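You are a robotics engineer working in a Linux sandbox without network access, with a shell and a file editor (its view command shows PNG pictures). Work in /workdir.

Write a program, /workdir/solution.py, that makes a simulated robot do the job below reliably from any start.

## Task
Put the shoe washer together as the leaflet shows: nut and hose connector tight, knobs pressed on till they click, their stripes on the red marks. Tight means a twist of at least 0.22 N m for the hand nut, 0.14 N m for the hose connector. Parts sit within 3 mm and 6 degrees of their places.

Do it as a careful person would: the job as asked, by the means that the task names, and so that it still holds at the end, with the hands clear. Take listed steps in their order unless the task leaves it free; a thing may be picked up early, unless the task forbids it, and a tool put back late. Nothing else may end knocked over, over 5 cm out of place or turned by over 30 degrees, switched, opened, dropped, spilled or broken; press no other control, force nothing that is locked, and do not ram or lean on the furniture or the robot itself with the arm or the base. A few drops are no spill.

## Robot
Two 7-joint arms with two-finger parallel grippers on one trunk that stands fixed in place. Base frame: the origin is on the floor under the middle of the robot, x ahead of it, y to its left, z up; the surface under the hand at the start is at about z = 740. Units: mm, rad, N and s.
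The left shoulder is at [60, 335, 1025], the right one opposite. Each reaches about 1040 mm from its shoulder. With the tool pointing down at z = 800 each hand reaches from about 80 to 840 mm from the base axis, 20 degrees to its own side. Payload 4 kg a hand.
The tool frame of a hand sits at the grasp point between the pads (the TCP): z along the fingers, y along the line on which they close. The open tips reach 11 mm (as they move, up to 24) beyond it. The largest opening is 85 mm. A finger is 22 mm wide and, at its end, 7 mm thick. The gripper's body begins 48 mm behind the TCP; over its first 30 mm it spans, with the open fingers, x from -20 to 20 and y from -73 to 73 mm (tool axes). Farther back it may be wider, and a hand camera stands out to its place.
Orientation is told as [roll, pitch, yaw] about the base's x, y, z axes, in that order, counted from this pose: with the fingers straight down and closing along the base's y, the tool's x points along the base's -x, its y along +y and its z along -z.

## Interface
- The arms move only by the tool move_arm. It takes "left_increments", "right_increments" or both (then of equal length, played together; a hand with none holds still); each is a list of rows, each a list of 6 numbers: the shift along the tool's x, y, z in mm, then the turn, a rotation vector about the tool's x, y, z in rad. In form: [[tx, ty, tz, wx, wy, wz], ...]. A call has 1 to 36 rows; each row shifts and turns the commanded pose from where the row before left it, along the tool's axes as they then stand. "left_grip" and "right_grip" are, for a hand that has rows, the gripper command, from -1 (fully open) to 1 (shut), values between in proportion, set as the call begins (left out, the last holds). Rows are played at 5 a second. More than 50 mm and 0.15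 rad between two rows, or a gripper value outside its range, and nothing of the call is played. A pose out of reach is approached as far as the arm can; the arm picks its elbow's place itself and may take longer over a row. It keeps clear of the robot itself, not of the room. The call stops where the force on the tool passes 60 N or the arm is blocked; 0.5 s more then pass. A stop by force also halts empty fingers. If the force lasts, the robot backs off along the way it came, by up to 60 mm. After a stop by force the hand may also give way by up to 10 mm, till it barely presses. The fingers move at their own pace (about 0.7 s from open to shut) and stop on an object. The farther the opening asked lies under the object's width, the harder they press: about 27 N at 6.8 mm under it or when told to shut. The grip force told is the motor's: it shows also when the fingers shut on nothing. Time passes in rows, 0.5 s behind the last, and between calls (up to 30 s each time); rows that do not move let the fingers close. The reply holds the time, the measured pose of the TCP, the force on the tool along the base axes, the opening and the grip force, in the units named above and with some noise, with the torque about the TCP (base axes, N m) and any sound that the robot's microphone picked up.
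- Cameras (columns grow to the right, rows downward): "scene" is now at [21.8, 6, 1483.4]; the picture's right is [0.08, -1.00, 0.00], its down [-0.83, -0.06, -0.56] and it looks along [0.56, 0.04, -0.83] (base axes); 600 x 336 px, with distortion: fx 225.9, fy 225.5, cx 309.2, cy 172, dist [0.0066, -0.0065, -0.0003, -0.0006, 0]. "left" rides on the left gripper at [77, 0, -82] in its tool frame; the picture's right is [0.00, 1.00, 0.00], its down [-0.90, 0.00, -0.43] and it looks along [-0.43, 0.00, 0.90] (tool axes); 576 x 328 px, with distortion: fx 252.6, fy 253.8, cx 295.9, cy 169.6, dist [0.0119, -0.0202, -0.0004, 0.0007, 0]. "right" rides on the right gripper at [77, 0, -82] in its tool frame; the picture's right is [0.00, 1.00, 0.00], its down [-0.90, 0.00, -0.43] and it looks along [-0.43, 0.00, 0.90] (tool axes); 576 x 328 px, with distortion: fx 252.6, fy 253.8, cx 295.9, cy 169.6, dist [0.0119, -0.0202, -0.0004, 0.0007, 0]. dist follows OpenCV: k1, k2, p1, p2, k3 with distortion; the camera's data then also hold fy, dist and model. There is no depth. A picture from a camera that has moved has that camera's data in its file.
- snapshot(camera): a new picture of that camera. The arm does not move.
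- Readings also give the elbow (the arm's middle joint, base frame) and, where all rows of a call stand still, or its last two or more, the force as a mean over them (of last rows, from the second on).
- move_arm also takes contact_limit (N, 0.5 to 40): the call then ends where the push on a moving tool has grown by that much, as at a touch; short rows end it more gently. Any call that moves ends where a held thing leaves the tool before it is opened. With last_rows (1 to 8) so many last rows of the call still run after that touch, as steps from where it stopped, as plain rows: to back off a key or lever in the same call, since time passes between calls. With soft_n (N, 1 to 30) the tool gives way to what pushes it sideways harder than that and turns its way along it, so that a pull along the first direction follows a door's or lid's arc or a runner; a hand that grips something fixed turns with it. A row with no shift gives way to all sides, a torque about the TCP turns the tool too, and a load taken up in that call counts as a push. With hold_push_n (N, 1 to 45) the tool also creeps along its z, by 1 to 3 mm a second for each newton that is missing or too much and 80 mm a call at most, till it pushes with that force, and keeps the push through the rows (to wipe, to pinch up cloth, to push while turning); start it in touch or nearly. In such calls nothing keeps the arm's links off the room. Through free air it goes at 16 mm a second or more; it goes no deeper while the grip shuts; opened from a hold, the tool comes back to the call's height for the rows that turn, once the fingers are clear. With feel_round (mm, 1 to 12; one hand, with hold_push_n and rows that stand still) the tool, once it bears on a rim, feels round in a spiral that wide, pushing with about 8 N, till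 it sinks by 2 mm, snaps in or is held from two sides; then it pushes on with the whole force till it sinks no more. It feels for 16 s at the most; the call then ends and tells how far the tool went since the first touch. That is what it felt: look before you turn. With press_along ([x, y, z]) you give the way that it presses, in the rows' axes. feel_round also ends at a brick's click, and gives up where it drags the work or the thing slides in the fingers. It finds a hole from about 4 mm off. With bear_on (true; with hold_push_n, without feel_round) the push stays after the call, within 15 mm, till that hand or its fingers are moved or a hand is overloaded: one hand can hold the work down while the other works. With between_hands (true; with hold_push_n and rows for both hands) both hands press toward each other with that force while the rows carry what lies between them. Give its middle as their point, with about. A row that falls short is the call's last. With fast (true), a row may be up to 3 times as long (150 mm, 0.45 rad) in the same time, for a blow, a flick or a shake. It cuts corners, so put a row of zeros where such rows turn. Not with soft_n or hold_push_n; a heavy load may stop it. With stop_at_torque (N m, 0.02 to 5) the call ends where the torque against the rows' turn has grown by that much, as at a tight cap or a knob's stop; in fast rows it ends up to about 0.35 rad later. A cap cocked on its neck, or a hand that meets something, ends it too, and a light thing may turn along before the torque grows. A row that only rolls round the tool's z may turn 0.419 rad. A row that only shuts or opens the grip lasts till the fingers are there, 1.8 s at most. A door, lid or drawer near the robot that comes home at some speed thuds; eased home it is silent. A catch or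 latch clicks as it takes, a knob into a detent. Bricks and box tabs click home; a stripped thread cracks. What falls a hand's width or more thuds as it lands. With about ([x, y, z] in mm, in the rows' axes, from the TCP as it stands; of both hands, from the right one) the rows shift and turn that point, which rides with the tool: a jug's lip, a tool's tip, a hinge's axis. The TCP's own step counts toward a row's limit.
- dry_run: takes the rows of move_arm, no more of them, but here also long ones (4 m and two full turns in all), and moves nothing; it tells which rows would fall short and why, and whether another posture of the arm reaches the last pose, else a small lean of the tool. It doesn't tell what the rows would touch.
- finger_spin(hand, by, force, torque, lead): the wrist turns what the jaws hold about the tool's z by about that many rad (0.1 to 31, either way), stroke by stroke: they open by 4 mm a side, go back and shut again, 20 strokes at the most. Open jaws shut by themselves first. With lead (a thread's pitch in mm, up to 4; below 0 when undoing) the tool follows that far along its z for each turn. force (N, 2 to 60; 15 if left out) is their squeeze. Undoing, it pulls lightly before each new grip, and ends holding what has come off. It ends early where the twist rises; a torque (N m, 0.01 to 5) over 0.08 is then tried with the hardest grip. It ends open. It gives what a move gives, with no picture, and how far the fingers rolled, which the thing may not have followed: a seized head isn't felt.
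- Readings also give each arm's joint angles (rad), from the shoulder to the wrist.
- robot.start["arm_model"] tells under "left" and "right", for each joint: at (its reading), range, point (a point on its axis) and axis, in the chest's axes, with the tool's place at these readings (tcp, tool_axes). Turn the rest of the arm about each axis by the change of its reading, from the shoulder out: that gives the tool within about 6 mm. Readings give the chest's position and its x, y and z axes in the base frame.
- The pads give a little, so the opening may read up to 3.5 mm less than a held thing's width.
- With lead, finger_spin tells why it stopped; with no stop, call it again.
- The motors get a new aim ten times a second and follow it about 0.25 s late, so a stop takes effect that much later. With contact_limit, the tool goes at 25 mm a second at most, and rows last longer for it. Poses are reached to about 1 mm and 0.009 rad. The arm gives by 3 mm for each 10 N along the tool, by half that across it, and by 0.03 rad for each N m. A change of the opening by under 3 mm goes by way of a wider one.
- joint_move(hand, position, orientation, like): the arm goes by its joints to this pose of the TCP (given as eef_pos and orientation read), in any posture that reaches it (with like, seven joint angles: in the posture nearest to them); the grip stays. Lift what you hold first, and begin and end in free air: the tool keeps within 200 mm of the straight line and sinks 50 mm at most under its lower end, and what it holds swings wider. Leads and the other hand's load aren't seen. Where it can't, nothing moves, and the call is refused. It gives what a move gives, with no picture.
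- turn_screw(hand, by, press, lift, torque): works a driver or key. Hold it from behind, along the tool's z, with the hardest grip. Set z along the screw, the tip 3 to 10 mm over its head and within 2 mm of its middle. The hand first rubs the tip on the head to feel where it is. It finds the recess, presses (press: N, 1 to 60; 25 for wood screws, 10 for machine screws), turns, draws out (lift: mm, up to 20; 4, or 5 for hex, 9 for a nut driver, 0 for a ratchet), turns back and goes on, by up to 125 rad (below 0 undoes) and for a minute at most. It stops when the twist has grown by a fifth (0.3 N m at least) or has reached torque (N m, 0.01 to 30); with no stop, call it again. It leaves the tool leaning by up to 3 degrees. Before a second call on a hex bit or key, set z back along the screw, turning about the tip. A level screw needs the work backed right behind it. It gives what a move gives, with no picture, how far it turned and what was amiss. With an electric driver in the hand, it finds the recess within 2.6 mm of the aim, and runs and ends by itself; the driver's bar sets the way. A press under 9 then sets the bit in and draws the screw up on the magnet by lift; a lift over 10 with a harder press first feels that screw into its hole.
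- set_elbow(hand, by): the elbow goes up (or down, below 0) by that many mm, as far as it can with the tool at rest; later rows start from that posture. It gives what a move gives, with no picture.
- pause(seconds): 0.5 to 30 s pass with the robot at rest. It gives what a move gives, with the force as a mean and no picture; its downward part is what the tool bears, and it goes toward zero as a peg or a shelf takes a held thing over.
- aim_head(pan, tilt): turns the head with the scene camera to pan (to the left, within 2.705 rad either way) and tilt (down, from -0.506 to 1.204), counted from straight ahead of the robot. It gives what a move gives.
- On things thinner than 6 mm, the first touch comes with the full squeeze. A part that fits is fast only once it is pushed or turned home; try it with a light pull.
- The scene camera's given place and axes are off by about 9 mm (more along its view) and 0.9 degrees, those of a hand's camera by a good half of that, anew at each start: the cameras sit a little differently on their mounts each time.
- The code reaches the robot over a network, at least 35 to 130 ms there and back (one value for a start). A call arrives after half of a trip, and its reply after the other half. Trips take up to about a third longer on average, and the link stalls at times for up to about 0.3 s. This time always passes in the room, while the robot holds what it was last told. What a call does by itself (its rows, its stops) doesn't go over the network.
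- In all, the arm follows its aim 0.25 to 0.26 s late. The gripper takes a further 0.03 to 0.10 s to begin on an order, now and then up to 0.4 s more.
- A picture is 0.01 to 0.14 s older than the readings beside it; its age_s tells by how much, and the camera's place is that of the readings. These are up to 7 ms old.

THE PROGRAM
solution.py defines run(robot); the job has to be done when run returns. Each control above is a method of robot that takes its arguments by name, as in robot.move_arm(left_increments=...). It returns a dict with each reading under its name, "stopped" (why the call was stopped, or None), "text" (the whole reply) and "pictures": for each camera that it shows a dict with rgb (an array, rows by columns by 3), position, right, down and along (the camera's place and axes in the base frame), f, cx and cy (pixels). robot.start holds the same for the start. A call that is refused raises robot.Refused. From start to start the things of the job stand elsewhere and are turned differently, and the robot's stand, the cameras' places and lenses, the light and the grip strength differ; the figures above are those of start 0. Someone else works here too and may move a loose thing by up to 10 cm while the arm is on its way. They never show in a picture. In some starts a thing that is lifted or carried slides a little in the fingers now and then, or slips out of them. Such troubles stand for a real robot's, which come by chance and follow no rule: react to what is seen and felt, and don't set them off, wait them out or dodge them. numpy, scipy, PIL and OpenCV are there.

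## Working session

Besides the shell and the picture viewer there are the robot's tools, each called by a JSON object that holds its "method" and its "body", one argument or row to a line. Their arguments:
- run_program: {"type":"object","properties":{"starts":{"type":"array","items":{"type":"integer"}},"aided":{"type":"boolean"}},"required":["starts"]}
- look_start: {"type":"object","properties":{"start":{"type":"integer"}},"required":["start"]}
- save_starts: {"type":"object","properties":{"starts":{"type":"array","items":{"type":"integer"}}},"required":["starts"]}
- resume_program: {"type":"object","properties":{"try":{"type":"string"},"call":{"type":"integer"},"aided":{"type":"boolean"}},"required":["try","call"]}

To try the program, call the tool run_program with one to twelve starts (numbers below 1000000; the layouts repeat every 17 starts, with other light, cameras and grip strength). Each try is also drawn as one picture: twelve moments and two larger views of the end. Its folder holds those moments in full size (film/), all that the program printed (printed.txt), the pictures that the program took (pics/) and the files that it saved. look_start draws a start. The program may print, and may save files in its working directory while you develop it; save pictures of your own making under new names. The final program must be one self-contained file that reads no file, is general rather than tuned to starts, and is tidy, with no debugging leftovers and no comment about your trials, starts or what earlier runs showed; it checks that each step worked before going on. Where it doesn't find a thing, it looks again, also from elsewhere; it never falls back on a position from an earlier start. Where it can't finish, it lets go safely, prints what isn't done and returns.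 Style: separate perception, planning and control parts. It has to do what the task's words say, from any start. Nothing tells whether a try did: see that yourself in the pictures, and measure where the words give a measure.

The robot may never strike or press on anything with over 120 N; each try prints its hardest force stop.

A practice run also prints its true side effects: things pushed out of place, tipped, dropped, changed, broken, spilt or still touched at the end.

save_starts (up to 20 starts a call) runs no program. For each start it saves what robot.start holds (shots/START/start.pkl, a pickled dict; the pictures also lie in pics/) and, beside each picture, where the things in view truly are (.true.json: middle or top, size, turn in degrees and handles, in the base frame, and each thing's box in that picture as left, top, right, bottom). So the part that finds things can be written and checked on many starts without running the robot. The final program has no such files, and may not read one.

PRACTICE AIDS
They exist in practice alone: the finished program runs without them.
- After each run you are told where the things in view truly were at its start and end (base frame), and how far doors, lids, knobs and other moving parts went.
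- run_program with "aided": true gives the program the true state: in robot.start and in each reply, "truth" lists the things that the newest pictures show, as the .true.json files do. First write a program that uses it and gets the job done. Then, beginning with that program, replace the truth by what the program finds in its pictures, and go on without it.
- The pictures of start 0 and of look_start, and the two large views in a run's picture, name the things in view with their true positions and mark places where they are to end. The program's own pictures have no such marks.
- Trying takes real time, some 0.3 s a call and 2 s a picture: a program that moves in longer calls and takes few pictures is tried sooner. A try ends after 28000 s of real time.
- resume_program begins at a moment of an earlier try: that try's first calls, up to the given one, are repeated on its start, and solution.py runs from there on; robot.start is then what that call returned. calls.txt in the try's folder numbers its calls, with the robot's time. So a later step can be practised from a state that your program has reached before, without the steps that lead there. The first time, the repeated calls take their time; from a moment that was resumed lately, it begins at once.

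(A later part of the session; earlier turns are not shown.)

View /workdir/v/a.png

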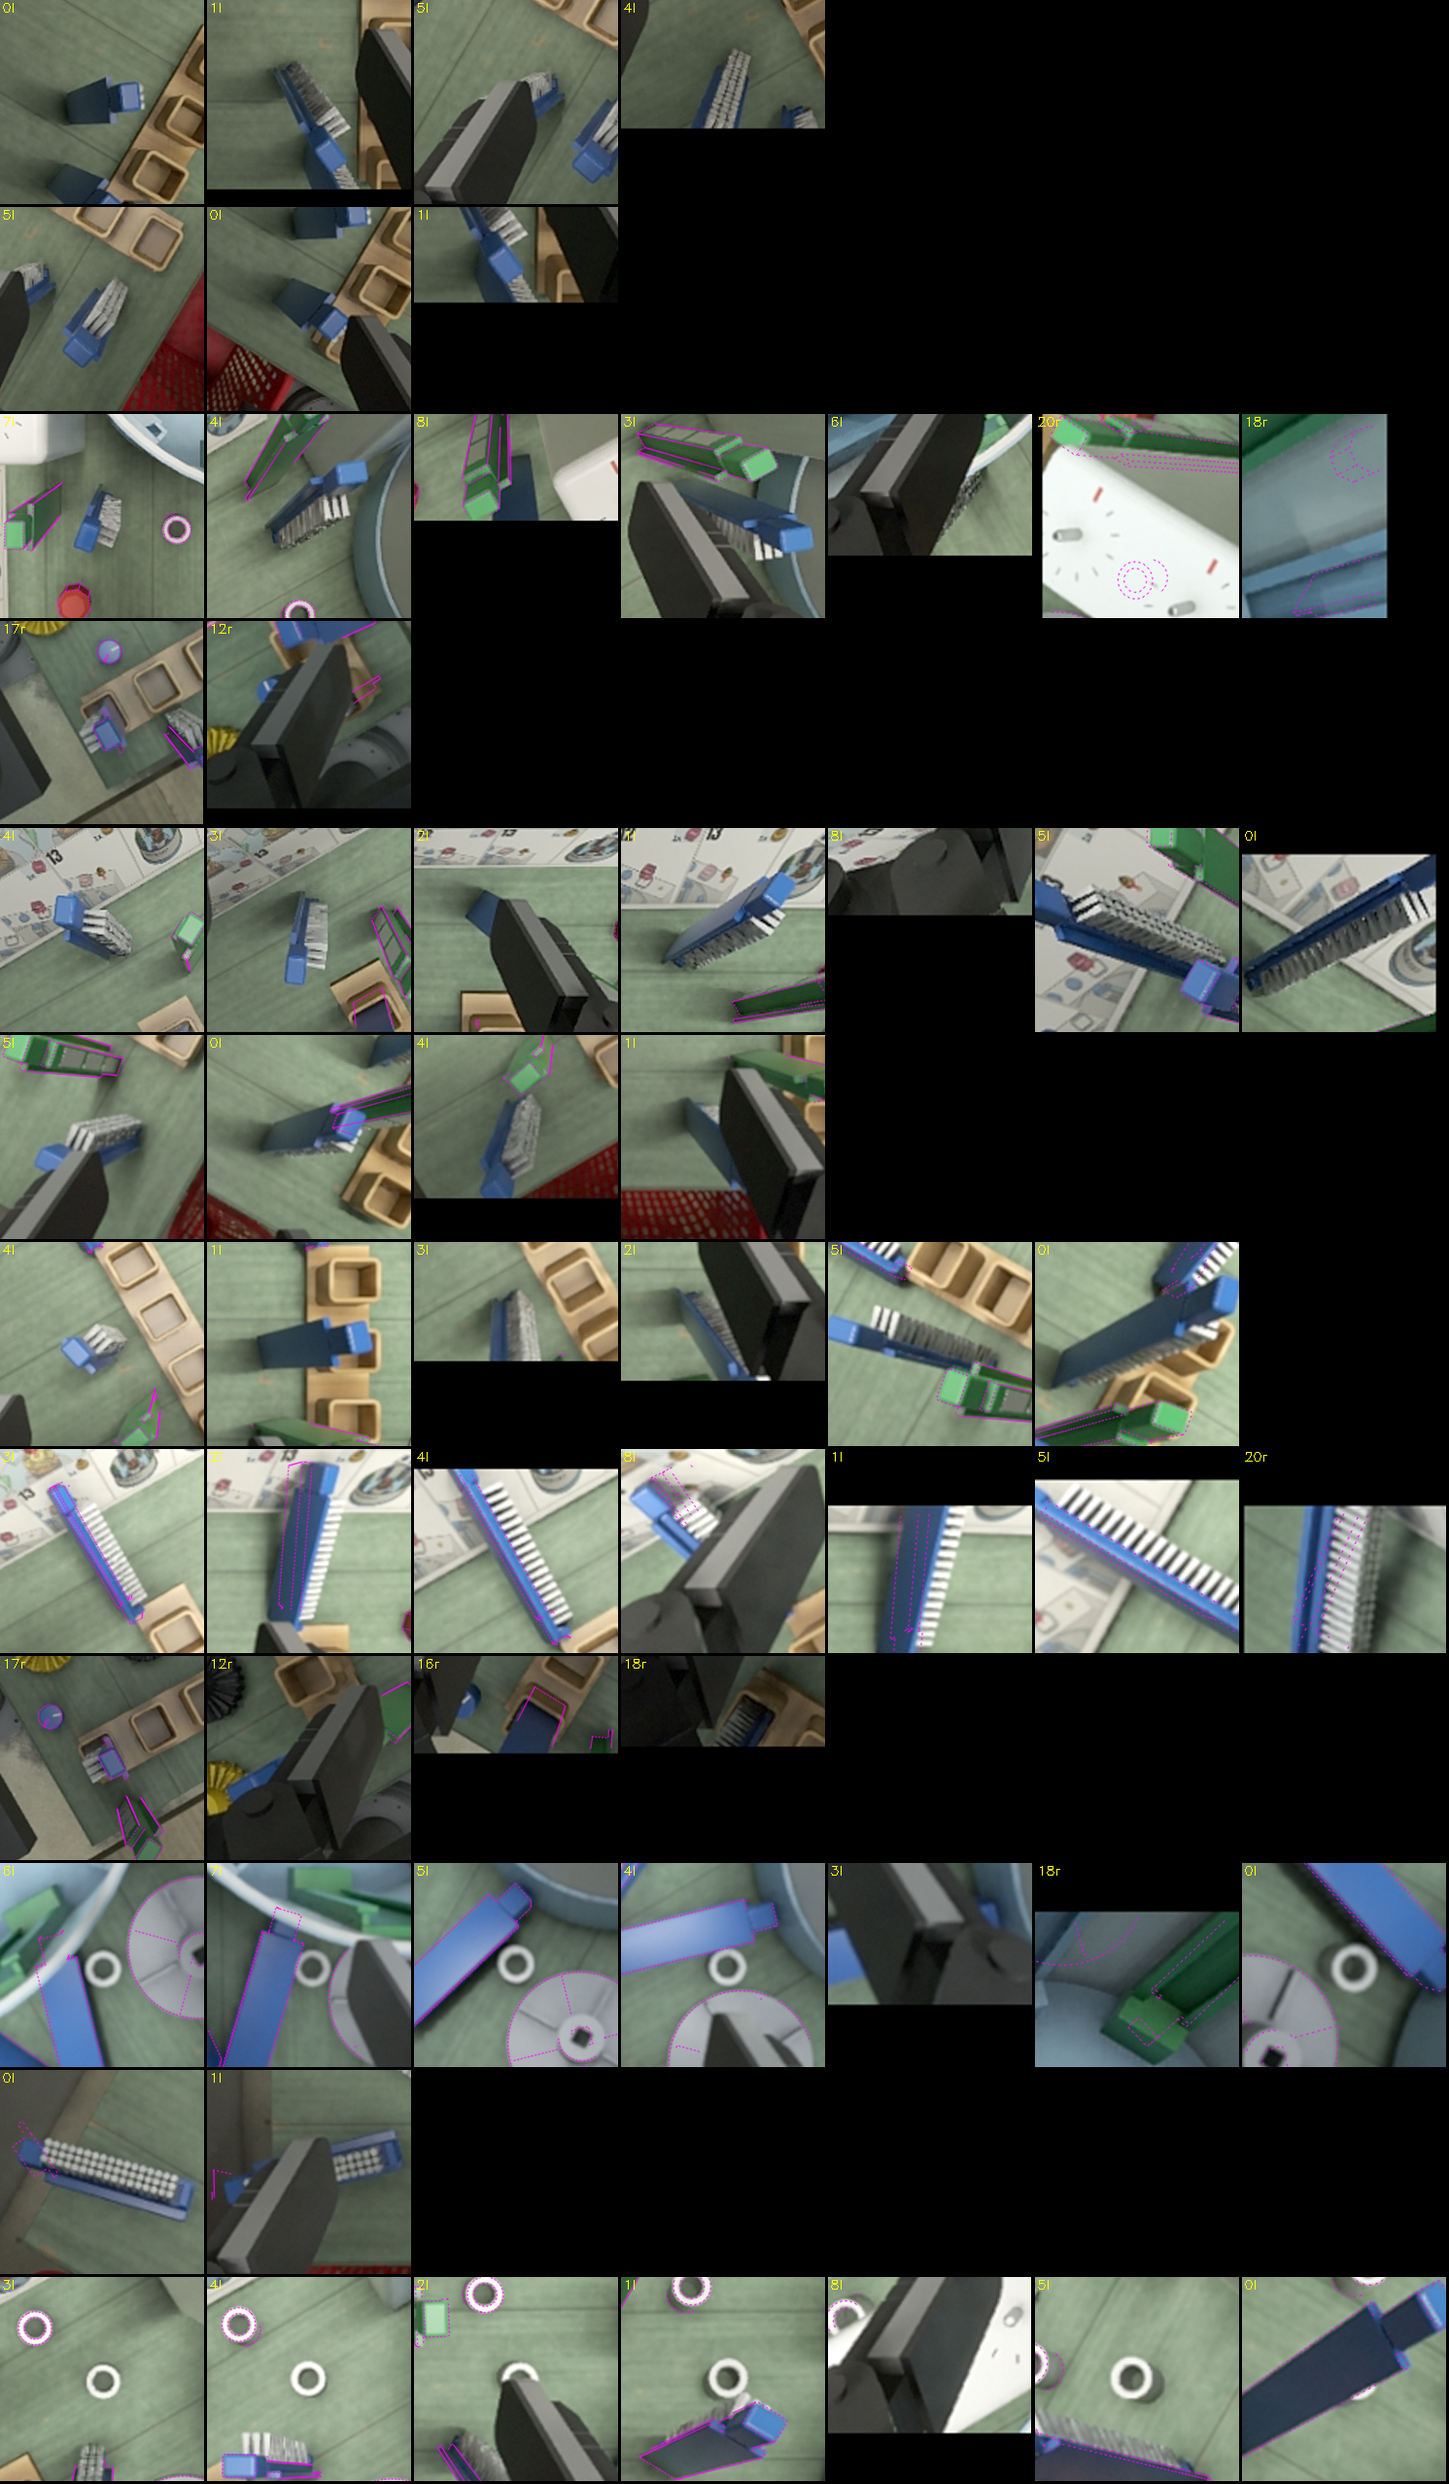

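```bash
cd /workdir; ls; wc -l src/*.py; cat src/00_head.py src/10_geometry.py
```

```text
build.py
dev
pics
runs
shots
solution.py
src
start0
truth_all.txt
v
   17 src/00_head.py
  252 src/10_geometry.py
  209 src/20_shapes.py
  257 src/30_vision.py
  350 src/40_finding.py
  190 src/50_paths.py
   81 src/70_hand.py
 1356 total
"""Puts the shoe washer together as its leaflet shows.

The file has five parts: geometry, the shapes of the things, perception, planning and control.
Lengths are in mm, angles in rad, and a pose is a 4 x 4 matrix in the base frame.
"""
import itertools
from dataclasses import dataclass, field
from functools import cached_property, lru_cache

import cv2
import numpy as np
from scipy import ndimage
from scipy.spatial.transform import Rotation

SIDES = ("left", "right")
UP = np.array([0.0, 0.0, 1.0])
deg = np.radians
# ======================================================================================
# Geometry
# ======================================================================================

def frame(position=(0, 0, 0), rotation=None):
    pose = np.eye(4)
    pose[:3, 3] = position
    if rotation is not None:
        pose[:3, :3] = rotation
    return pose


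def shift(x=0.0, y=0.0, z=0.0):
    return frame((x, y, z))


def turn(x=0.0, y=0.0, z=0.0):
    """The pose that turns by the rotation vector (x, y, z)."""
    return frame(rotation=cv2.Rodrigues(np.array([x, y, z], float))[0])


def nudge(step):
    """The pose of a shift and a rotation vector, given as six numbers."""
    return shift(*step[:3]) @ turn(*step[3:6])


def inverse(pose):
    return frame(-pose[:3, :3].T @ pose[:3, 3], pose[:3, :3].T)


def apply(pose, points):
    return np.asarray(points, float) @ pose[:3, :3].T + pose[:3, 3]


def step_between(start, end):
    """Shift and rotation vector from one pose to another, in the axes of the first."""
    delta = inverse(start) @ end
    return np.r_[delta[:3, 3], Rotation.from_matrix(delta[:3, :3]).as_rotvec()]


def gap(first, second):
    """Distance and angle between two poses."""
    step = step_between(first, second)
    return norm(step[:3]), norm(step[3:])


def blend(start, end, share):
    return start @ nudge(step_between(start, end) * share)


def raised(pose, height):
    return shift(z=height) @ pose


def norm(vectors):
    return np.sqrt(dot(vectors, vectors))


def unit(vectors):
    return vectors / np.maximum(norm(vectors), 1e-9)[..., None]


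def dot(first, second):
    return np.einsum("...i,...i->...", first, second)


def wrap(angle, period=2 * np.pi):
    return (angle + period / 2) % period - period / 2


def heading(pose):
    return np.arctan2(pose[1, 0], pose[0, 0])


def lean(pose):
    """Angle between a pose's z axis and straight up."""
    return np.arccos(np.clip(pose[2, 2], -1, 1))


def swing(source, target):
    """The least rotation, as a pose, that takes one direction to another."""
    axis = np.cross(source, target)
    return turn(*unit(axis) * np.arctan2(norm(axis), dot(source, target)))


def ramp(values, low, high):
    """0 at `low`, 1 at `high`, and a straight line between."""
    return np.clip((values - low) / (high - low), 0, 1)


def rounded_outline(half_x, half_y, corner):
    count = int(np.ceil(2.2 * np.sqrt(corner))) + 1
    points = []
    for quarter, signs in enumerate(((1, 1), (-1, 1), (-1, -1), (1, -1))):
        angles = (quarter + np.linspace(0, 1, count)) * np.pi / 2
        middle = np.multiply(signs, (half_x - corner, half_y - corner))
        points += list(middle + corner * np.c_[np.cos(angles), np.sin(angles)])
    points = np.array(points)
    return points[norm(points - np.roll(points, 1, 0)) > 1e-6]


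class Prism:
    """A convex outline, drawn out along z from `low` to `high`."""

    def __init__(self, outline, low, high):
        self.outline, self.low, self.high = outline, low, high
        self.sides = np.roll(outline, -1, 0) - outline
        self.outward = unit(np.c_[self.sides[:, 1], -self.sides[:, 0], np.zeros(len(outline))])
        self.normals = np.vstack([self.outward, UP, -UP])
        self.offsets = np.r_[dot(self.outward[:, :2], outline), high, -low]
        self.corners = np.vstack([np.c_[outline, np.full(len(outline), z)] for z in (low, high)])

    def crossing(self, origin, rays):
        """Where rays enter and leave, and the faces they do it through."""
        slope = rays @ self.normals.T
        reach = (self.offsets - self.normals @ origin) / np.where(abs(slope) < 1e-9, 1e-9, slope)
        entering = np.where(slope <= -1e-9, reach, -np.inf)
        leaving = np.where(slope > -1e-9, reach, np.inf)
        return entering.max(1), leaving.min(1), entering.argmax(1), leaving.argmin(1)

    def rim(self, height, spacing):
        """Points round the outline at a height, and the outline's direction at each."""
        ends = np.cumsum(norm(self.sides))
        count = max(8, int(ends[-1] / spacing))
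        along = (np.arange(count) + 0.5) * ends[-1] / count
        side = np.searchsorted(ends, along)
        direction = unit(self.sides[side])
        points = self.outline[side] + self.sides[side] - direction * (ends[side] - along)[:, None]
        return np.c_[points, np.full(count, height)], np.c_[direction, np.zeros(count)]

    def uprights(self, eye, spacing):
        """Points on the upright edges that show from `eye`: sharp corners and the contour."""
        facing = self.offsets[:-2] < self.outward @ eye
        sharp = dot(self.outward, np.roll(self.outward, 1, 0)) < 0.75
        shown = (facing != np.roll(facing, 1)) | (sharp & facing)
        count = max(1, int((self.high - self.low) / spacing))
        heights = self.low + (np.arange(count) + 0.5) * (self.high - self.low) / count
        points = np.c_[np.repeat(self.outline[shown], count, 0), np.tile(heights, shown.sum())]
        return points, np.tile(UP, (len(points), 1))


class Solid:
    """An upright block with rounded corners, or a regular prism, maybe with a hole from above.

    `hole` is (half x, half y, corner radius, depth).  `edges` names the edges that are crisp
    enough to measure by: t(op), b(ottom), u(pright) and h(ole).
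    """

    def __init__(self, colour, half, z, at=(0, 0), corner=0.0, hole=None, spin=0.0, sides=None,
                 edges="tbuh"):
        self.colour, self.half, self.z, self.corner, self.edges = colour, half, z, corner, edges
        self.place = turn(z=spin) @ shift(*at)
        self.hole = hole
        if sides:
            angles = np.arange(sides) * 2 * np.pi / sides
            outline = half[0] * np.c_[np.cos(angles), np.sin(angles)]
        else:
            outline = rounded_outline(*half, corner)
        self.outer = Prism(self._placed(outline), *z)
        self.inner = hole and Prism(self._placed(rounded_outline(*hole[:3])), z[1] - hole[3], z[1] + 1)
        self.middle = apply(self.place, (0, 0, np.mean(z)))
        self.radius = norm(self.outer.corners - self.middle).max()

    def _placed(self, outline):
        return outline @ self.place[:2, :2].T + self.place[:2, 3]

    def hit(self, origin, rays):
        """Distance along each ray to this solid (inf for a miss) and the normal there."""
        enter, leave, face, _ = self.outer.crossing(origin, rays)
        normals = self.outer.normals[face]
        if self.inner:
            hole_enter, hole_leave, _, hole_face = self.inner.crossing(origin, rays)
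            through = (hole_enter <= enter) & (enter < hole_leave)
            enter = np.where(through, hole_leave, enter)
            normals = np.where(through[:, None], -self.inner.normals[hole_face], normals)
        return np.where((enter < leave - 1e-6) & (enter > 0), enter, np.inf), normals

    def distance(self, points):
        """Signed distance of points from this solid."""
        local = abs((points[..., :2] - self.place[:2, 3]) @ self.place[:2, :2])

        def across(half_x, half_y, corner):
            x, y = local[..., 0] - half_x + corner, local[..., 1] - half_y + corner
            return np.hypot(np.maximum(x, 0), np.maximum(y, 0)) + np.minimum(np.maximum(x, y), 0) - corner

        flat = across(*self.half, self.corner)
        if self.hole:
            floor = self.z[1] - self.hole[3]
            flat = np.maximum(flat, np.minimum(-across(*self.hole[:3]), points[..., 2] - floor))
        tall = abs(points[..., 2] - np.mean(self.z)) - np.ptp(self.z) / 2
        return np.hypot(np.maximum(flat, 0), np.maximum(tall, 0)) + np.minimum(np.maximum(flat, tall), 0)

    def edge_points(self, eye, spacing):
        found = [(np.zeros((0, 3)), np.zeros((0, 3)))]
        if "t" in self.edges:
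            found.append(self.outer.rim(self.z[1], spacing))
        if "b" in self.edges:
            found.append(self.outer.rim(self.z[0], spacing))
        if "u" in self.edges:
            found.append(self.outer.uprights(eye, spacing))
        if "h" in self.edges and self.inner:
            found.append(self.inner.rim(self.z[1], spacing))
        return np.vstack([points for points, _ in found]), np.vstack([along for _, along in found])


def cylinder(colour, radius, z, **more):
    return Solid(colour, (radius, radius), z, corner=radius, **more)


def block(colour, x, y, z, **more):
    return Solid(colour, (np.ptp(x) / 2, np.ptp(y) / 2), z, at=(np.mean(x), np.mean(y)), **more)


@lru_cache
def corners_of(solids):
    return np.vstack([solid.outer.corners for solid in solids])


@dataclass(eq=False)
class Body:
    """Solids that stand somewhere together."""
    solids: tuple
    pose: np.ndarray

    def cast(self, origin, rays):
        """Distance to the first solid that each ray meets, its index (-1: none) and its normal."""
        origin, rays = apply(inverse(self.pose), origin), rays @ self.pose[:3, :3]
        depth, index, normals = np.full(len(rays), np.inf), np.full(len(rays), -1), np.zeros_like(rays)
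        for number, solid in enumerate(self.solids):
            offset = solid.middle - origin
            near = np.flatnonzero(offset @ offset - (rays @ offset) ** 2 < solid.radius ** 2)
            if len(near):
                reach, normal = solid.hit(origin, rays[near])
                first = reach < depth[near]
                depth[near[first]], index[near[first]], normals[near[first]] = reach[first], number, normal[first]
        return depth, index, normals @ self.pose[:3, :3].T

    def distance(self, points):
        local = apply(inverse(self.pose), points)
        return np.min([solid.distance(local) for solid in self.solids], axis=0)

    def corners(self):
        return apply(self.pose, corners_of(self.solids))

    @property
    def bounds(self):
        corners = self.corners()
        return corners.min(0), corners.max(0)


def first_hit(bodies, origin, rays):
    return np.min([np.full(len(rays), np.inf)] + [body.cast(origin, rays)[0] for body in bodies], axis=0)
```

```bash
cd /workdir; cat src/20_shapes.py
```

```text
# ======================================================================================
# The shapes of the things
# ======================================================================================

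# The washer's frame lies on the table under the spindle, with x toward the console.
TUB_INSIDE, TUB_OUTSIDE, TUB_FLOOR, TUB_TOP = 151.7, 156.0, 60.0, 234.0
SPINDLE_SEAT, SPINDLE_TOP, STUD_TOP = 64.0, 209.0, 228.0
RAIL_FOOT, RAIL_LIPS, RAIL_TOP = 84.0, 214.7, 220.5
SLOT_FRONT, SLOT_BACK, SLOT_HALF = 140.0, 146.1, 20.6
CONSOLE_TOP, CONSOLE_SEAT, FITTINGS_TOP = 234.0, 235.0, 246.0
SHAFTS, HOLDER, INLET = ((190.0, 100.0), (190.0, 36.0)), (190.0, -33.0), (190.0, -100.0)
RAILS = tuple((number * np.pi / 4, "green" if number % 4 == 2 else "pale") for number in range(8))


def rail_solids(angle, colour):
    def piece(x, y, top):
        return block(colour, x, y, (TUB_FLOOR, top), spin=angle, edges="t")

    return [piece((SLOT_BACK, TUB_INSIDE), (-24, 24), RAIL_TOP),
            piece((SLOT_FRONT, SLOT_BACK), (SLOT_HALF, 24), RAIL_TOP),
            piece((SLOT_FRONT, SLOT_BACK), (-24, -SLOT_HALF), RAIL_TOP),
            piece((137, SLOT_FRONT), (13.6, 24), RAIL_LIPS),
            piece((137, SLOT_FRONT), (-24, -13.6), RAIL_LIPS),
            piece((120.2, SLOT_BACK), (-23.8, 23.8), RAIL_FOOT)]


WASHER_CORE = (
    cylinder("casing", TUB_OUTSIDE, (0, TUB_TOP), edges="h", hole=(TUB_INSIDE,) * 3 + (TUB_TOP - TUB_FLOOR + 1,)),
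    cylinder("casing", 159, (0, 40), edges=""),
    cylinder("pale", TUB_INSIDE, (TUB_FLOOR - 1, TUB_FLOOR), edges=""),
    block("casing", (158, 222), (-130, 130), (0, CONSOLE_TOP - 3), corner=6, edges=""),
    block("white", (158, 222), (-130, 130), (CONSOLE_TOP - 3, CONSOLE_TOP), corner=6, edges=""),
    cylinder("steel", 22, (TUB_FLOOR, SPINDLE_SEAT), edges="t"),
    Solid("steel", (7.5, 7.5), (SPINDLE_SEAT, SPINDLE_TOP), corner=2.5, edges=""),
    cylinder("steel", 4, (SPINDLE_TOP, STUD_TOP), edges=""),
    *(cylinder("steel", 3, (CONSOLE_TOP, FITTINGS_TOP - 2), at=at, edges="") for at in SHAFTS),
    Solid("pale", (21.5, 21.5), (CONSOLE_TOP, FITTINGS_TOP - 0.3), at=HOLDER, corner=8, hole=(19.3, 19.3, 5, 13),
          edges="th"),
    cylinder("brass", 5.1, (CONSOLE_TOP, FITTINGS_TOP - 0.8), at=INLET, edges="tu"))
WASHER = (
    *WASHER_CORE,
    *(block("red", (x + 17.5, x + 25), (y - 1.2, y + 1.2), (CONSOLE_TOP, CONSOLE_TOP + 0.2), edges="t")
      for x, y in SHAFTS),
    *(solid for rail in RAILS for solid in rail_solids(*rail)))
WASHER_HULL = (
    *WASHER_CORE,
    *(block(colour, (front, TUB_INSIDE), (-24, 24), (TUB_FLOOR, top), spin=angle)
      for angle, colour in RAILS for front, top in ((137, RAIL_TOP), (120, RAIL_FOOT))))

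# The furniture.  The table's frame lies on its top, the leaflet's under the lower edge of its sheet.
TABLE_HEIGHT = 740.0
TABLE = (block("table", (-350, 350), (-600, 600), (-30, 0), edges="t"),)
WALL = (block("wall", (345, 445), (-1500, 1500), (0, 1500)),)
RACK = (block("wood", (-151, 151), (-35, 35), (0, 8), edges="t"),
        block("wood", (-146, 146), (-29, 29), (8, 39), edges=""))
SHEET = (block("print", (0, 300), (-210, 210), (-3, 0), edges="t"),)
SHEET_ON_STAND = shift(z=4.7) @ turn(y=-deg(60))
STAND = (block("print", (0, 197), (-210, 210), (0, 5)), block("print", (100, 190), (-170, 170), (5, 165)))


@dataclass(frozen=True, eq=False)
class Kind:
    """A sort of part, in a frame at the middle of its underside as it is fitted."""
    name: str
    solids: tuple
    patch: float            # radius of the patch of its first solid's colour that it is sought by
    widths: tuple           # where it is gripped: a diameter, or the widths of a block along y and x
    tip_floor: float        # the finger tips stay above this height
    symmetry: int           # how often it is the same in a full turn; 0 for a round part
    grip_at: tuple = (0.0, 0.0)

    @property
    def colour(self):
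        return self.solids[0].colour

    @property
    def height(self):
        return max(solid.z[1] for solid in self.solids)

    @property
    def is_long(self):
        return self.height > 100

    @cached_property
    def spheres(self):
        """Middles and radii of balls that stand for the part while it is carried."""
        if self.is_long:
            back = max(solid.outer.outline[:, 1].max() for solid in self.solids)
            return np.array([(x, y, z, 7) for z in np.linspace(7, 140, 8)
                             for x, y in ((-14, back - 6), (14, back - 6), (0, 9 - back))])
        widest = max(self.solids, key=lambda solid: solid.half[0])
        return np.c_[widest.outer.rim(7, 12)[0] * ((1 - 6 / widest.half[0],) * 2 + (1,)),
                     np.full(len(widest.outer.rim(7, 12)[0]), 7)]


def hub(colour, radius):
    return cylinder(colour, radius, (0, 30), hole=(8.5, 8.5, 0, 30), edges="th")


def ring(colour):
    return Kind(f"{colour} brush ring", (hub(colour, 20.1), cylinder(colour, 43, (2, 15), edges="")),
                43, (40,), 18, 4)


DISC = Kind("wash disc", (hub("grey", 22.1), cylinder("grey", 72, (0, 3.2), edges="t"),
                          *(block("grey", (22, 69), (-1.6, 1.6), (3.2, 10.5), spin=number * np.pi / 2, edges="t")
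                            for number in range(4))), 72, (45.5,), 13.5, 4)
RINGS = {colour: ring(colour) for colour in ("black", "orange", "yellow")}
SPACER = Kind("spacer", (cylinder("white", 17, (0, 15.5), hole=(11, 11, 11, 16)),), 17, (34.7,), 3, 0)
NUT = Kind("hand nut", (Solid("red", (21, 21), (0, 18), sides=8), Solid("red", (15, 15), (18, 23), sides=8, edges="")),
           21, (45,), 3.5, 8)
BRUSH = Kind("wall brush", (block("blue", (-11, 11), (0.6, 15.7), (145, 170), corner=1.5),
                            block("blue", (-20, 20), (12, 16), (0, 145)),
                            block("blue", (-11, 11), (4, 12), (0, 145)),
                            block("blue", (-11, 11), (-6, 4), (0, 3), edges=""),
                            block("white", (-10, 10), (-16, 4), (9, 142), edges="")),
             11, (16, 23), 149, 1, (0, 8.1))
FILTER = Kind("lint filter", (block("green", (-11, 11), (-4.4, 10.8), (145, 170), corner=1.5),
                              block("green", (-20, 20), (7, 11), (0, 145)),
                              block("green", (-11, 11), (-10.5, 7), (0, 145)),
                              block("mesh", (-9, 9), (-11, -10.5), (6, 139), edges="")),
              11, (16, 23), 149, 1, (0, 3.2))
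KNOB = Kind("knob", (cylinder("blue", 15.3, (0, 16.6)), block("white", (4.5, 14.5), (-1.25, 1.25), (16.6, 17.6), edges="t")),
            15, (32,), 3, 1)
CUP = Kind("soap cup", (Solid("pink", (18, 18), (0, 35.5), corner=5, hole=(15, 15, 3, 33)),), 19, (36, 36), 17, 4)
CONNECTOR = Kind("hose connector", (cylinder("brass", 14, (0, 13)), cylinder("brass", 7, (13, 33.4), edges="tu"),
                                    cylinder("bore", 4.3, (33.4, 33.5), edges="t")), 14, (28.5,), 2.5, 0)


class Part(Body):
    def __init__(self, kind, pose):
        super().__init__(kind.solids, pose)
        self.kind = kind

    @property
    def middle(self):
        return apply(self.pose, (0, 0, self.kind.height / 2))


@dataclass(frozen=True, eq=False)
class Seat:
    """Where a part belongs on the washer, and how it gets there."""
    kind: Kind
    pose: np.ndarray
    way: str        # slide, screw, rail, click or set
    mouth: float    # height at which the part's underside first meets the washer
    twist: float = 0.0      # of a thread: the twist to tighten it with, in N m
    lead: float = 0.0       # of a thread: its pitch


def rail_seats(kind, colour):
    plate = kind.solids[1].middle[1]
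    across = shift((SLOT_FRONT + SLOT_BACK) / 2 - plate, 0, RAIL_FOOT) @ turn(z=-np.pi / 2)
    return [Seat(kind, turn(z=angle) @ across, "rail", TUB_TOP) for angle, rail in RAILS if rail == colour]


def leaflet_steps():
    """The leaflet's steps in their order; the seats of one step may be filled in any order."""
    steps, height = [], SPINDLE_SEAT
    for kind in (DISC, RINGS["black"], SPACER, RINGS["orange"], SPACER, RINGS["yellow"]):
        steps.append([Seat(kind, shift(z=height), "slide", STUD_TOP)])
        height += np.ceil(kind.height)
    return [*steps,
            [Seat(NUT, shift(z=height), "screw", STUD_TOP, twist=0.32, lead=1.25)],
            rail_seats(BRUSH, "pale"),
            rail_seats(FILTER, "green"),
            [Seat(KNOB, shift(*at, CONSOLE_SEAT), "click", FITTINGS_TOP) for at in SHAFTS],
            [Seat(CUP, shift(*HOLDER, CONSOLE_SEAT), "set", FITTINGS_TOP)],
            [Seat(CONNECTOR, shift(*INLET, CONSOLE_SEAT), "screw", FITTINGS_TOP, twist=0.22, lead=3.0)]]


# The hand, in the tool's frame.
FULL_OPENING, PAD_HALF = 85.0, 11.0


def finger_base(opening):
    """y and z of the joint that carries a finger; the fingers reach farther as they close."""
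    y = opening / 2 + 7.5
    return y, np.sqrt(57.15 ** 2 - (y - 12.7) ** 2) - 80


def finger_tip(opening):
    return finger_base(opening)[1] + 47.5


@lru_cache
def hand_spheres(opening):
    """Middles and radii of balls that fill the hand and the wrist."""
    (y, z), tip, half = finger_base(opening), finger_tip(opening), opening / 2
    finger = [(x, half + 3.5, tip - 3.5, 3.5) for x in (-7.5, 0, 7.5)]
    finger += [(x, half + 6.5, tip - back, 6.5) for x in (-4.5, 4.5) for back in (11, 21, 31, 41)]
    finger += [(x, *np.add((y, z), share * np.subtract((12.7, -80), (y, z))), 8) for x in (-12, 12) for share in (0, 0.3)]
    finger += [(0, *np.add((y + 10, z - 2), share * np.subtract((57, -76), (y + 10, z - 2))), 14)
               for share in (0, 0.33, 0.67, 1)]
    body = [(x, y, -56, 9) for x in (-12, 12) for y in (-34, -17, 0, 17, 34)] + [(0, y, -82, 24) for y in (-28, 0, 28)]
    body += [(0, 0, -back, 42) for back in (120, 150, 180)] + [(0, 0, -back, 52) for back in (220, 265, 310)]
    body += [(-43, 0, -92, 17), (-43, 0, -110, 17), (80, 0, -98, 24), (55, 0, -113, 15)]
    body += [(58, y, -153, 28) for y in (-25, 0, 25)]
    return np.vstack([finger, np.multiply(finger, (1, -1, 1, 1)), body])


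@lru_cache
def finger_solids(opening):
    """Blocks that cover the fingers as the hand's own camera sees them."""
    (y, z), tip, half = finger_base(opening), finger_tip(opening), opening / 2
    pieces = ((12, (half - 0.5, half + 14), (z, tip + 1)), (15, (half + 2, y + 26), (z - 20, z + 12)),
              (21, (y / 2 - 2, 75), (-82, z + 2)))
    return tuple(block("finger", (-depth, depth), np.multiply(sign, across), along)
                 for sign in (-1, 1) for depth, across, along in pieces)
```

```bash
cd /workdir; cat src/30_vision.py
```

```text
# ======================================================================================
# Perception: pictures, colours and model fitting
# ======================================================================================

CAMERA_ON_TOOL = frame((77, 0, -82), turn(y=-deg(25.5))[:3, :3] @ np.array([[0, -1, 0], [1, 0, 0], [0, 0, 1]]))
TABLE_TINT = np.array([-0.15, -0.24])
# Hue range (degrees) and the saturations from which a colour begins to count and counts in full,
# in the plane of log(red / green) and log(blue / green).
HUES = {"blue": (108, 142, 0.22, 0.42), "green": (192, 228, 0.42, 0.62), "red": (-24, 2, 0.55, 0.85),
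        "pink": (-2, 32, 0.15, 0.3), "orange": (-64, -38, 0.5, 0.8), "yellow": (-92, -72, 0.4, 0.7),
        "brass": (-92, -66, 0.4, 0.65), "wood": (-70, -44, 0.15, 0.3), "pale": (125, 175, 0.06, 0.14)}
TELLING = (*HUES, "table", "black", "white", "grey", "print")


@dataclass
class Camera:
    """What has been learnt about a camera: how it really sits, its colour cast and its exposure."""
    mount: np.ndarray = field(default_factory=lambda: np.eye(4))
    cast: np.ndarray = field(default_factory=lambda: np.zeros(2))
    level: float = 4.5      # log brightness of the table

    def balance(self, views):
        """Takes cast and exposure from the table, whose green is the commonest tint of its sort."""
        steep = [view.rays(view.grid)[:, 2].reshape(view.grid.shape[:2]) < -0.75 for view in views]
        tints = np.vstack([view.tint[1::3, 1::3][chosen] for view, chosen in zip(views, steep)])
        lights = np.concatenate([view.light[1::3, 1::3][chosen] for view, chosen in zip(views, steep)])
        tint = TABLE_TINT
        for width in (0.1, 0.08, 0.06, 0.05, 0.05):
            weights = np.exp(-(norm(tints - tint) / width) ** 2) * (lights > 3.5) + 1e-12
            tint = weights @ tints / weights.sum()
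        self.cast, self.level = tint - TABLE_TINT, weights @ lights / weights.sum()
        for view in views:
            view.rated.clear()


class View:
    """One picture, with the means to go between its pixels and the room."""

    def __init__(self, picture, camera, tool, screens=()):
        self.rgb, self.camera, self.screens = np.asarray(picture["rgb"], np.float32), camera, list(screens)
        axes = np.array([picture[name] for name in ("right", "down", "along")], float).T
        # The camera's place is taken from the tool's reading, since the moves are made by that.
        self.told = frame((tool @ CAMERA_ON_TOOL)[:3, 3], Rotation.from_matrix(axes).as_matrix())
        self.focus = np.array([picture["f"], picture.get("fy", picture["f"])])
        self.centre = np.array([picture["cx"], picture["cy"]])
        self.lens = np.array(picture.get("dist", np.zeros(5)), float)
        self.size = np.array(self.rgb.shape[1::-1])
        self.grid = np.stack(np.meshgrid(*(np.arange(1, size, 3) for size in self.size)), -1)
        self.rated = {}

    @property
    def pose(self):
        return self.told @ self.camera.mount

    @property
    def eye(self):
        return self.pose[:3, 3]

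    def pixels(self, local):
        """Pixels of points given in the camera's frame; points behind it land far outside."""
        depth = np.maximum(local[..., 2], 1e-3)
        x, y = np.clip(local[..., 0] / depth, -9, 9), np.clip(local[..., 1] / depth, -9, 9)
        k1, k2, p1, p2, k3, fx, fy, cx, cy = np.r_[self.lens, self.focus, self.centre].tolist()
        square = np.minimum(x * x + y * y, 2.5)
        radial = 1 + square * (k1 + square * (k2 + square * k3)) + 2 * (p1 * y + p2 * x)
        return np.stack([(x * radial + p2 * square) * fx + cx, (y * radial + p1 * square) * fy + cy], -1)

    def project(self, points):
        return self.pixels(apply(inverse(self.pose), points))

    def rays(self, pixels):
        matrix = np.array([[self.focus[0], 0, self.centre[0]], [0, self.focus[1], self.centre[1]], [0, 0, 1]])
        flat = cv2.undistortPoints(np.array(pixels, float).reshape(-1, 1, 2), matrix, self.lens)[:, 0]
        return unit(np.c_[flat, np.ones(len(flat))]) @ self.pose[:3, :3].T

    def holds(self, pixels, border=1.0):
        return np.all((pixels >= border) & (pixels <= self.size - 1 - border), axis=-1)

    def sees(self, points, others=()):
        """Which points lie in the picture with nothing known in front of them."""
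        offsets = points - self.eye
        free = first_hit([*self.screens, *others], self.eye, unit(offsets)) > norm(offsets) - 2
        return free & self.holds(self.project(points))

    @cached_property
    def logs(self):
        return np.log(cv2.GaussianBlur(self.rgb, (0, 0), 0.6) + 6)

    @cached_property
    def tint(self):
        return self.logs[..., ::2] - self.logs[..., 1:2]

    @cached_property
    def light(self):
        return self.logs.mean(2)

    def evidence(self, colour):
        """How much each pixel looks like a colour, from 0 to 1; None for a colour that doesn't tell."""
        if colour not in self.rated:
            found = self._rate(colour)
            self.rated[colour] = None if found is None else found.astype(np.float32)
        return self.rated[colour]

    def _rate(self, colour):
        tint = self.tint - self.camera.cast
        if colour in HUES:
            low, high, faint, full = HUES[colour]
            off = abs(wrap(np.degrees(np.arctan2(tint[..., 1], tint[..., 0])) - (low + high) / 2, 360))
            return ramp(off - (high - low) / 2, 7, 0) * ramp(norm(tint), faint, full)
        light = self.light - self.camera.level
        if colour == "table":
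            return ramp(norm(tint - TABLE_TINT), 0.14, 0.08)
        if colour == "black":
            return ramp(norm(tint - (0.0, 0.01)), 0.22, 0.12) * ramp(light, 0.2, -0.3)
        if colour in ("white", "grey", "print"):
            dim, bright = (-0.3, 0.2) if colour == "grey" else (0.0, 0.4)
            return ramp(norm(tint - (0, -0.01)), 0.19, 0.11) * ramp(light, dim, bright)
        return None


def sample(image, pixels):
    """Bicubic values of an image at a table of pixels."""
    table = np.ascontiguousarray(pixels, np.float32)
    return cv2.remap(image, table[..., 0], table[..., 1], cv2.INTER_CUBIC, borderMode=cv2.BORDER_REPLICATE)


class Edges:
    """The edges of a body that a view should show, and where the picture really has them."""

    def __init__(self, view, body, others=(), spacing=3.0):
        self.view = view
        eye = apply(inverse(body.pose), view.eye)
        found = [solid.edge_points(eye, spacing * norm(solid.middle - eye) / view.focus[0]) for solid in body.solids]
        local, along = (np.vstack(part) for part in zip(*found))
        points, along = apply(body.pose, local), along @ body.pose[:3, :3].T
        pixels = view.project(points)
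        tangent = view.project(points + along) - pixels
        distance = norm(points - view.eye)
        keep = view.holds(pixels, 3) & (norm(tangent) * distance > 0.1 * view.focus[0])
        self.local, self.pixels, self.tangent = local[keep], pixels[keep], unit(tangent[keep])
        self.normal = self.tangent[:, ::-1] * (1, -1)
        self.count = 0
        if keep.any():
            self._keep_real(body, [*view.screens, *others], distance[keep])

    def _keep_real(self, body, others, distance):
        """Keeps the edges in sight at which the colour or the slope of the surface changes."""
        flanks = np.vstack([self.pixels + offset * self.normal for offset in (-0.4, 0.4)])
        rays = self.view.rays(flanks)
        depth, index, normals = (part.reshape(2, len(distance), *part.shape[1:])
                                 for part in body.cast(self.view.eye, rays))
        wider = self.view.rays(np.vstack([self.pixels + offset * self.normal for offset in (-2, 2)]))
        screened = first_hit(others, self.view.eye, wider).reshape(2, -1).min(0) < distance + 2
        colours = np.array([solid.colour for solid in body.solids] + [""])[index]
        differs = (colours[0] != colours[1]) | (dot(normals[0], normals[1]) < 0.75)
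        keep = differs & ~screened & (depth.min(0) > distance - 3) & (depth.min(0) < distance + 12)
        self.local, self.pixels = self.local[keep], self.pixels[keep]
        self.tangent, self.normal = self.tangent[keep], self.normal[keep]
        self.colours, self.rise = colours[:, keep], (normals[1, keep, 2] - normals[0, keep, 2])
        self.count = int(keep.sum())

    def _slopes(self, image, steps, chosen=slice(None)):
        """Change of an image across each edge, at the given distances from it."""
        across = self.pixels[chosen, None] + self.normal[chosen, None] * steps[:, None]
        half, side = self.normal[chosen, None] * 0.7, self.tangent[chosen, None] * 0.8
        return sum(sample(image, across + half + offset) - sample(image, across - half + offset)
                   for offset in (-side, side)) / 2

    def _expected_change(self, steps):
        """How well the picture changes as the colours on both sides, or light from above, demand."""
        response = np.zeros((self.count, len(steps)))
        telling = np.zeros(self.count, bool)
        differs = self.colours[0] != self.colours[1]
        for colour in np.unique(self.colours):
            sign = (self.colours[1] == colour) * 1.0 - (self.colours[0] == colour)
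            chosen = differs & (sign != 0)
            if chosen.any() and self.view.evidence(colour) is not None:
                response[chosen] += sign[chosen, None] * self._slopes(self.view.evidence(colour), steps, chosen)
                telling |= chosen
        shaded = ~telling & (abs(self.rise) > 0.6) & np.all(self.colours != "", axis=0)
        if shaded.any():
            response[shaded] = 1.5 * np.sign(self.rise[shaded, None]) * self._slopes(self.view.light, steps, shaded)
        return response

    def measure(self, reach):
        """Finds each edge within `reach` pixels: by colour if that is far, else by contrast."""
        steps = np.arange(-reach, reach + 0.01, 0.25 if reach <= 2 else 0.5)
        if reach <= 2:
            response = norm(self._slopes(self.view.rgb, steps)) / 60
        else:
            response = self._expected_change(steps)
        before, middle, after = response[:, :-2], response[:, 1:-1], response[:, 2:]
        peaks = np.where((middle > before) & (middle >= after), np.minimum(middle, 0.8), 0)
        best = np.argmax(peaks * np.exp(-(steps[1:-1] / reach) ** 2), axis=1)
        rows = np.arange(self.count)
        before, middle, after = before[rows, best], middle[rows, best], after[rows, best]
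        between = np.clip((after - before) / np.maximum(2 * (2 * middle - before - after), 1e-6), -0.5, 0.5)
        self.found = self.pixels + self.normal * (steps[best + 1] + between * (steps[1] - steps[0]))[:, None]
        self.weight = ramp(peaks[rows, best], 0.06, 0.4)

    def misses(self, camera_from_body):
        return dot(self.view.pixels(apply(camera_from_body, self.local)) - self.found, self.normal)


def solve(misses, weights, spreads, drift, scale):
    """Robust least squares over small steps, each of which has a prior spread about `-drift`."""
    spreads, step = np.asarray(spreads, float), np.zeros(len(spreads))
    current = misses(step)
    jacobian = np.array([(misses(probe) - current) * 100 for probe in np.diag(spreads) / 100]).T
    for _ in range(5):
        weight = weights / (1 + ((current + jacobian @ step) / scale) ** 2) / max(scale, 0.7) ** 2
        normal = jacobian.T @ (weight[:, None] * jacobian) + np.eye(len(spreads))
        step = -np.linalg.solve(normal, jacobian.T @ (weight * current) + drift / spreads)
    return step * spreads, np.sqrt(np.diag(np.linalg.inv(normal))) * spreads


@dataclass
class Fit:
    pose: np.ndarray
    share: float        # of the expected edges, the share that lies where the pose puts it
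    doubt: np.ndarray   # standard deviation of the pose's six numbers


def fit_edges(views, body, spreads, reaches=(6, 3, 2, 1.5), others=(), pivot=None, cameras=(), spacing=3.0):
    """Moves a body till its edges lie on those in the views.

    `spreads` tell how far it may shift and turn in the axes of `pivot` (by default the room's axes
    at the body).  The mounts of `cameras` are corrected along with it.
    """
    if pivot is None:
        pivot = frame(body.pose[:3, 3])
    spreads = np.r_[spreads, np.tile([6, 6, 6, 0.015, 0.015, 0.015], len(cameras))]
    pose, drift, doubt, share = body.pose, np.zeros(len(spreads)), spreads, 0.0

    def moved(step):
        return pivot @ nudge(step) @ inverse(pivot) @ pose

    def misses(step):
        mounts = {id(camera): nudge(step[6 * number:]) for number, camera in enumerate(cameras, 1)}
        at = moved(step)
        return np.concatenate([group.misses(inverse(group.view.pose @ mounts.get(id(group.view.camera), np.eye(4))) @ at)
                               for group in groups])

    for reach in reaches:
        groups = [Edges(view, Body(body.solids, pose), others, spacing) for view in views]
        groups = [group for group in groups if group.count]
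        if not groups:
            return Fit(pose, 0.0, spreads[:6])
        for group in groups:
            group.measure(reach)
        weights = np.concatenate([group.weight for group in groups])
        step, doubt = solve(misses, weights, spreads, drift, max(0.4, reach / 4))
        share = float(np.mean((abs(misses(step)) < max(0.9, reach / 3)) & (weights > 0.15)))
        pose, drift = moved(step), drift + step
        for number, camera in enumerate(cameras, 1):
            camera.mount = camera.mount @ nudge(step[6 * number:])
    return Fit(pose, share, doubt[:6])
```

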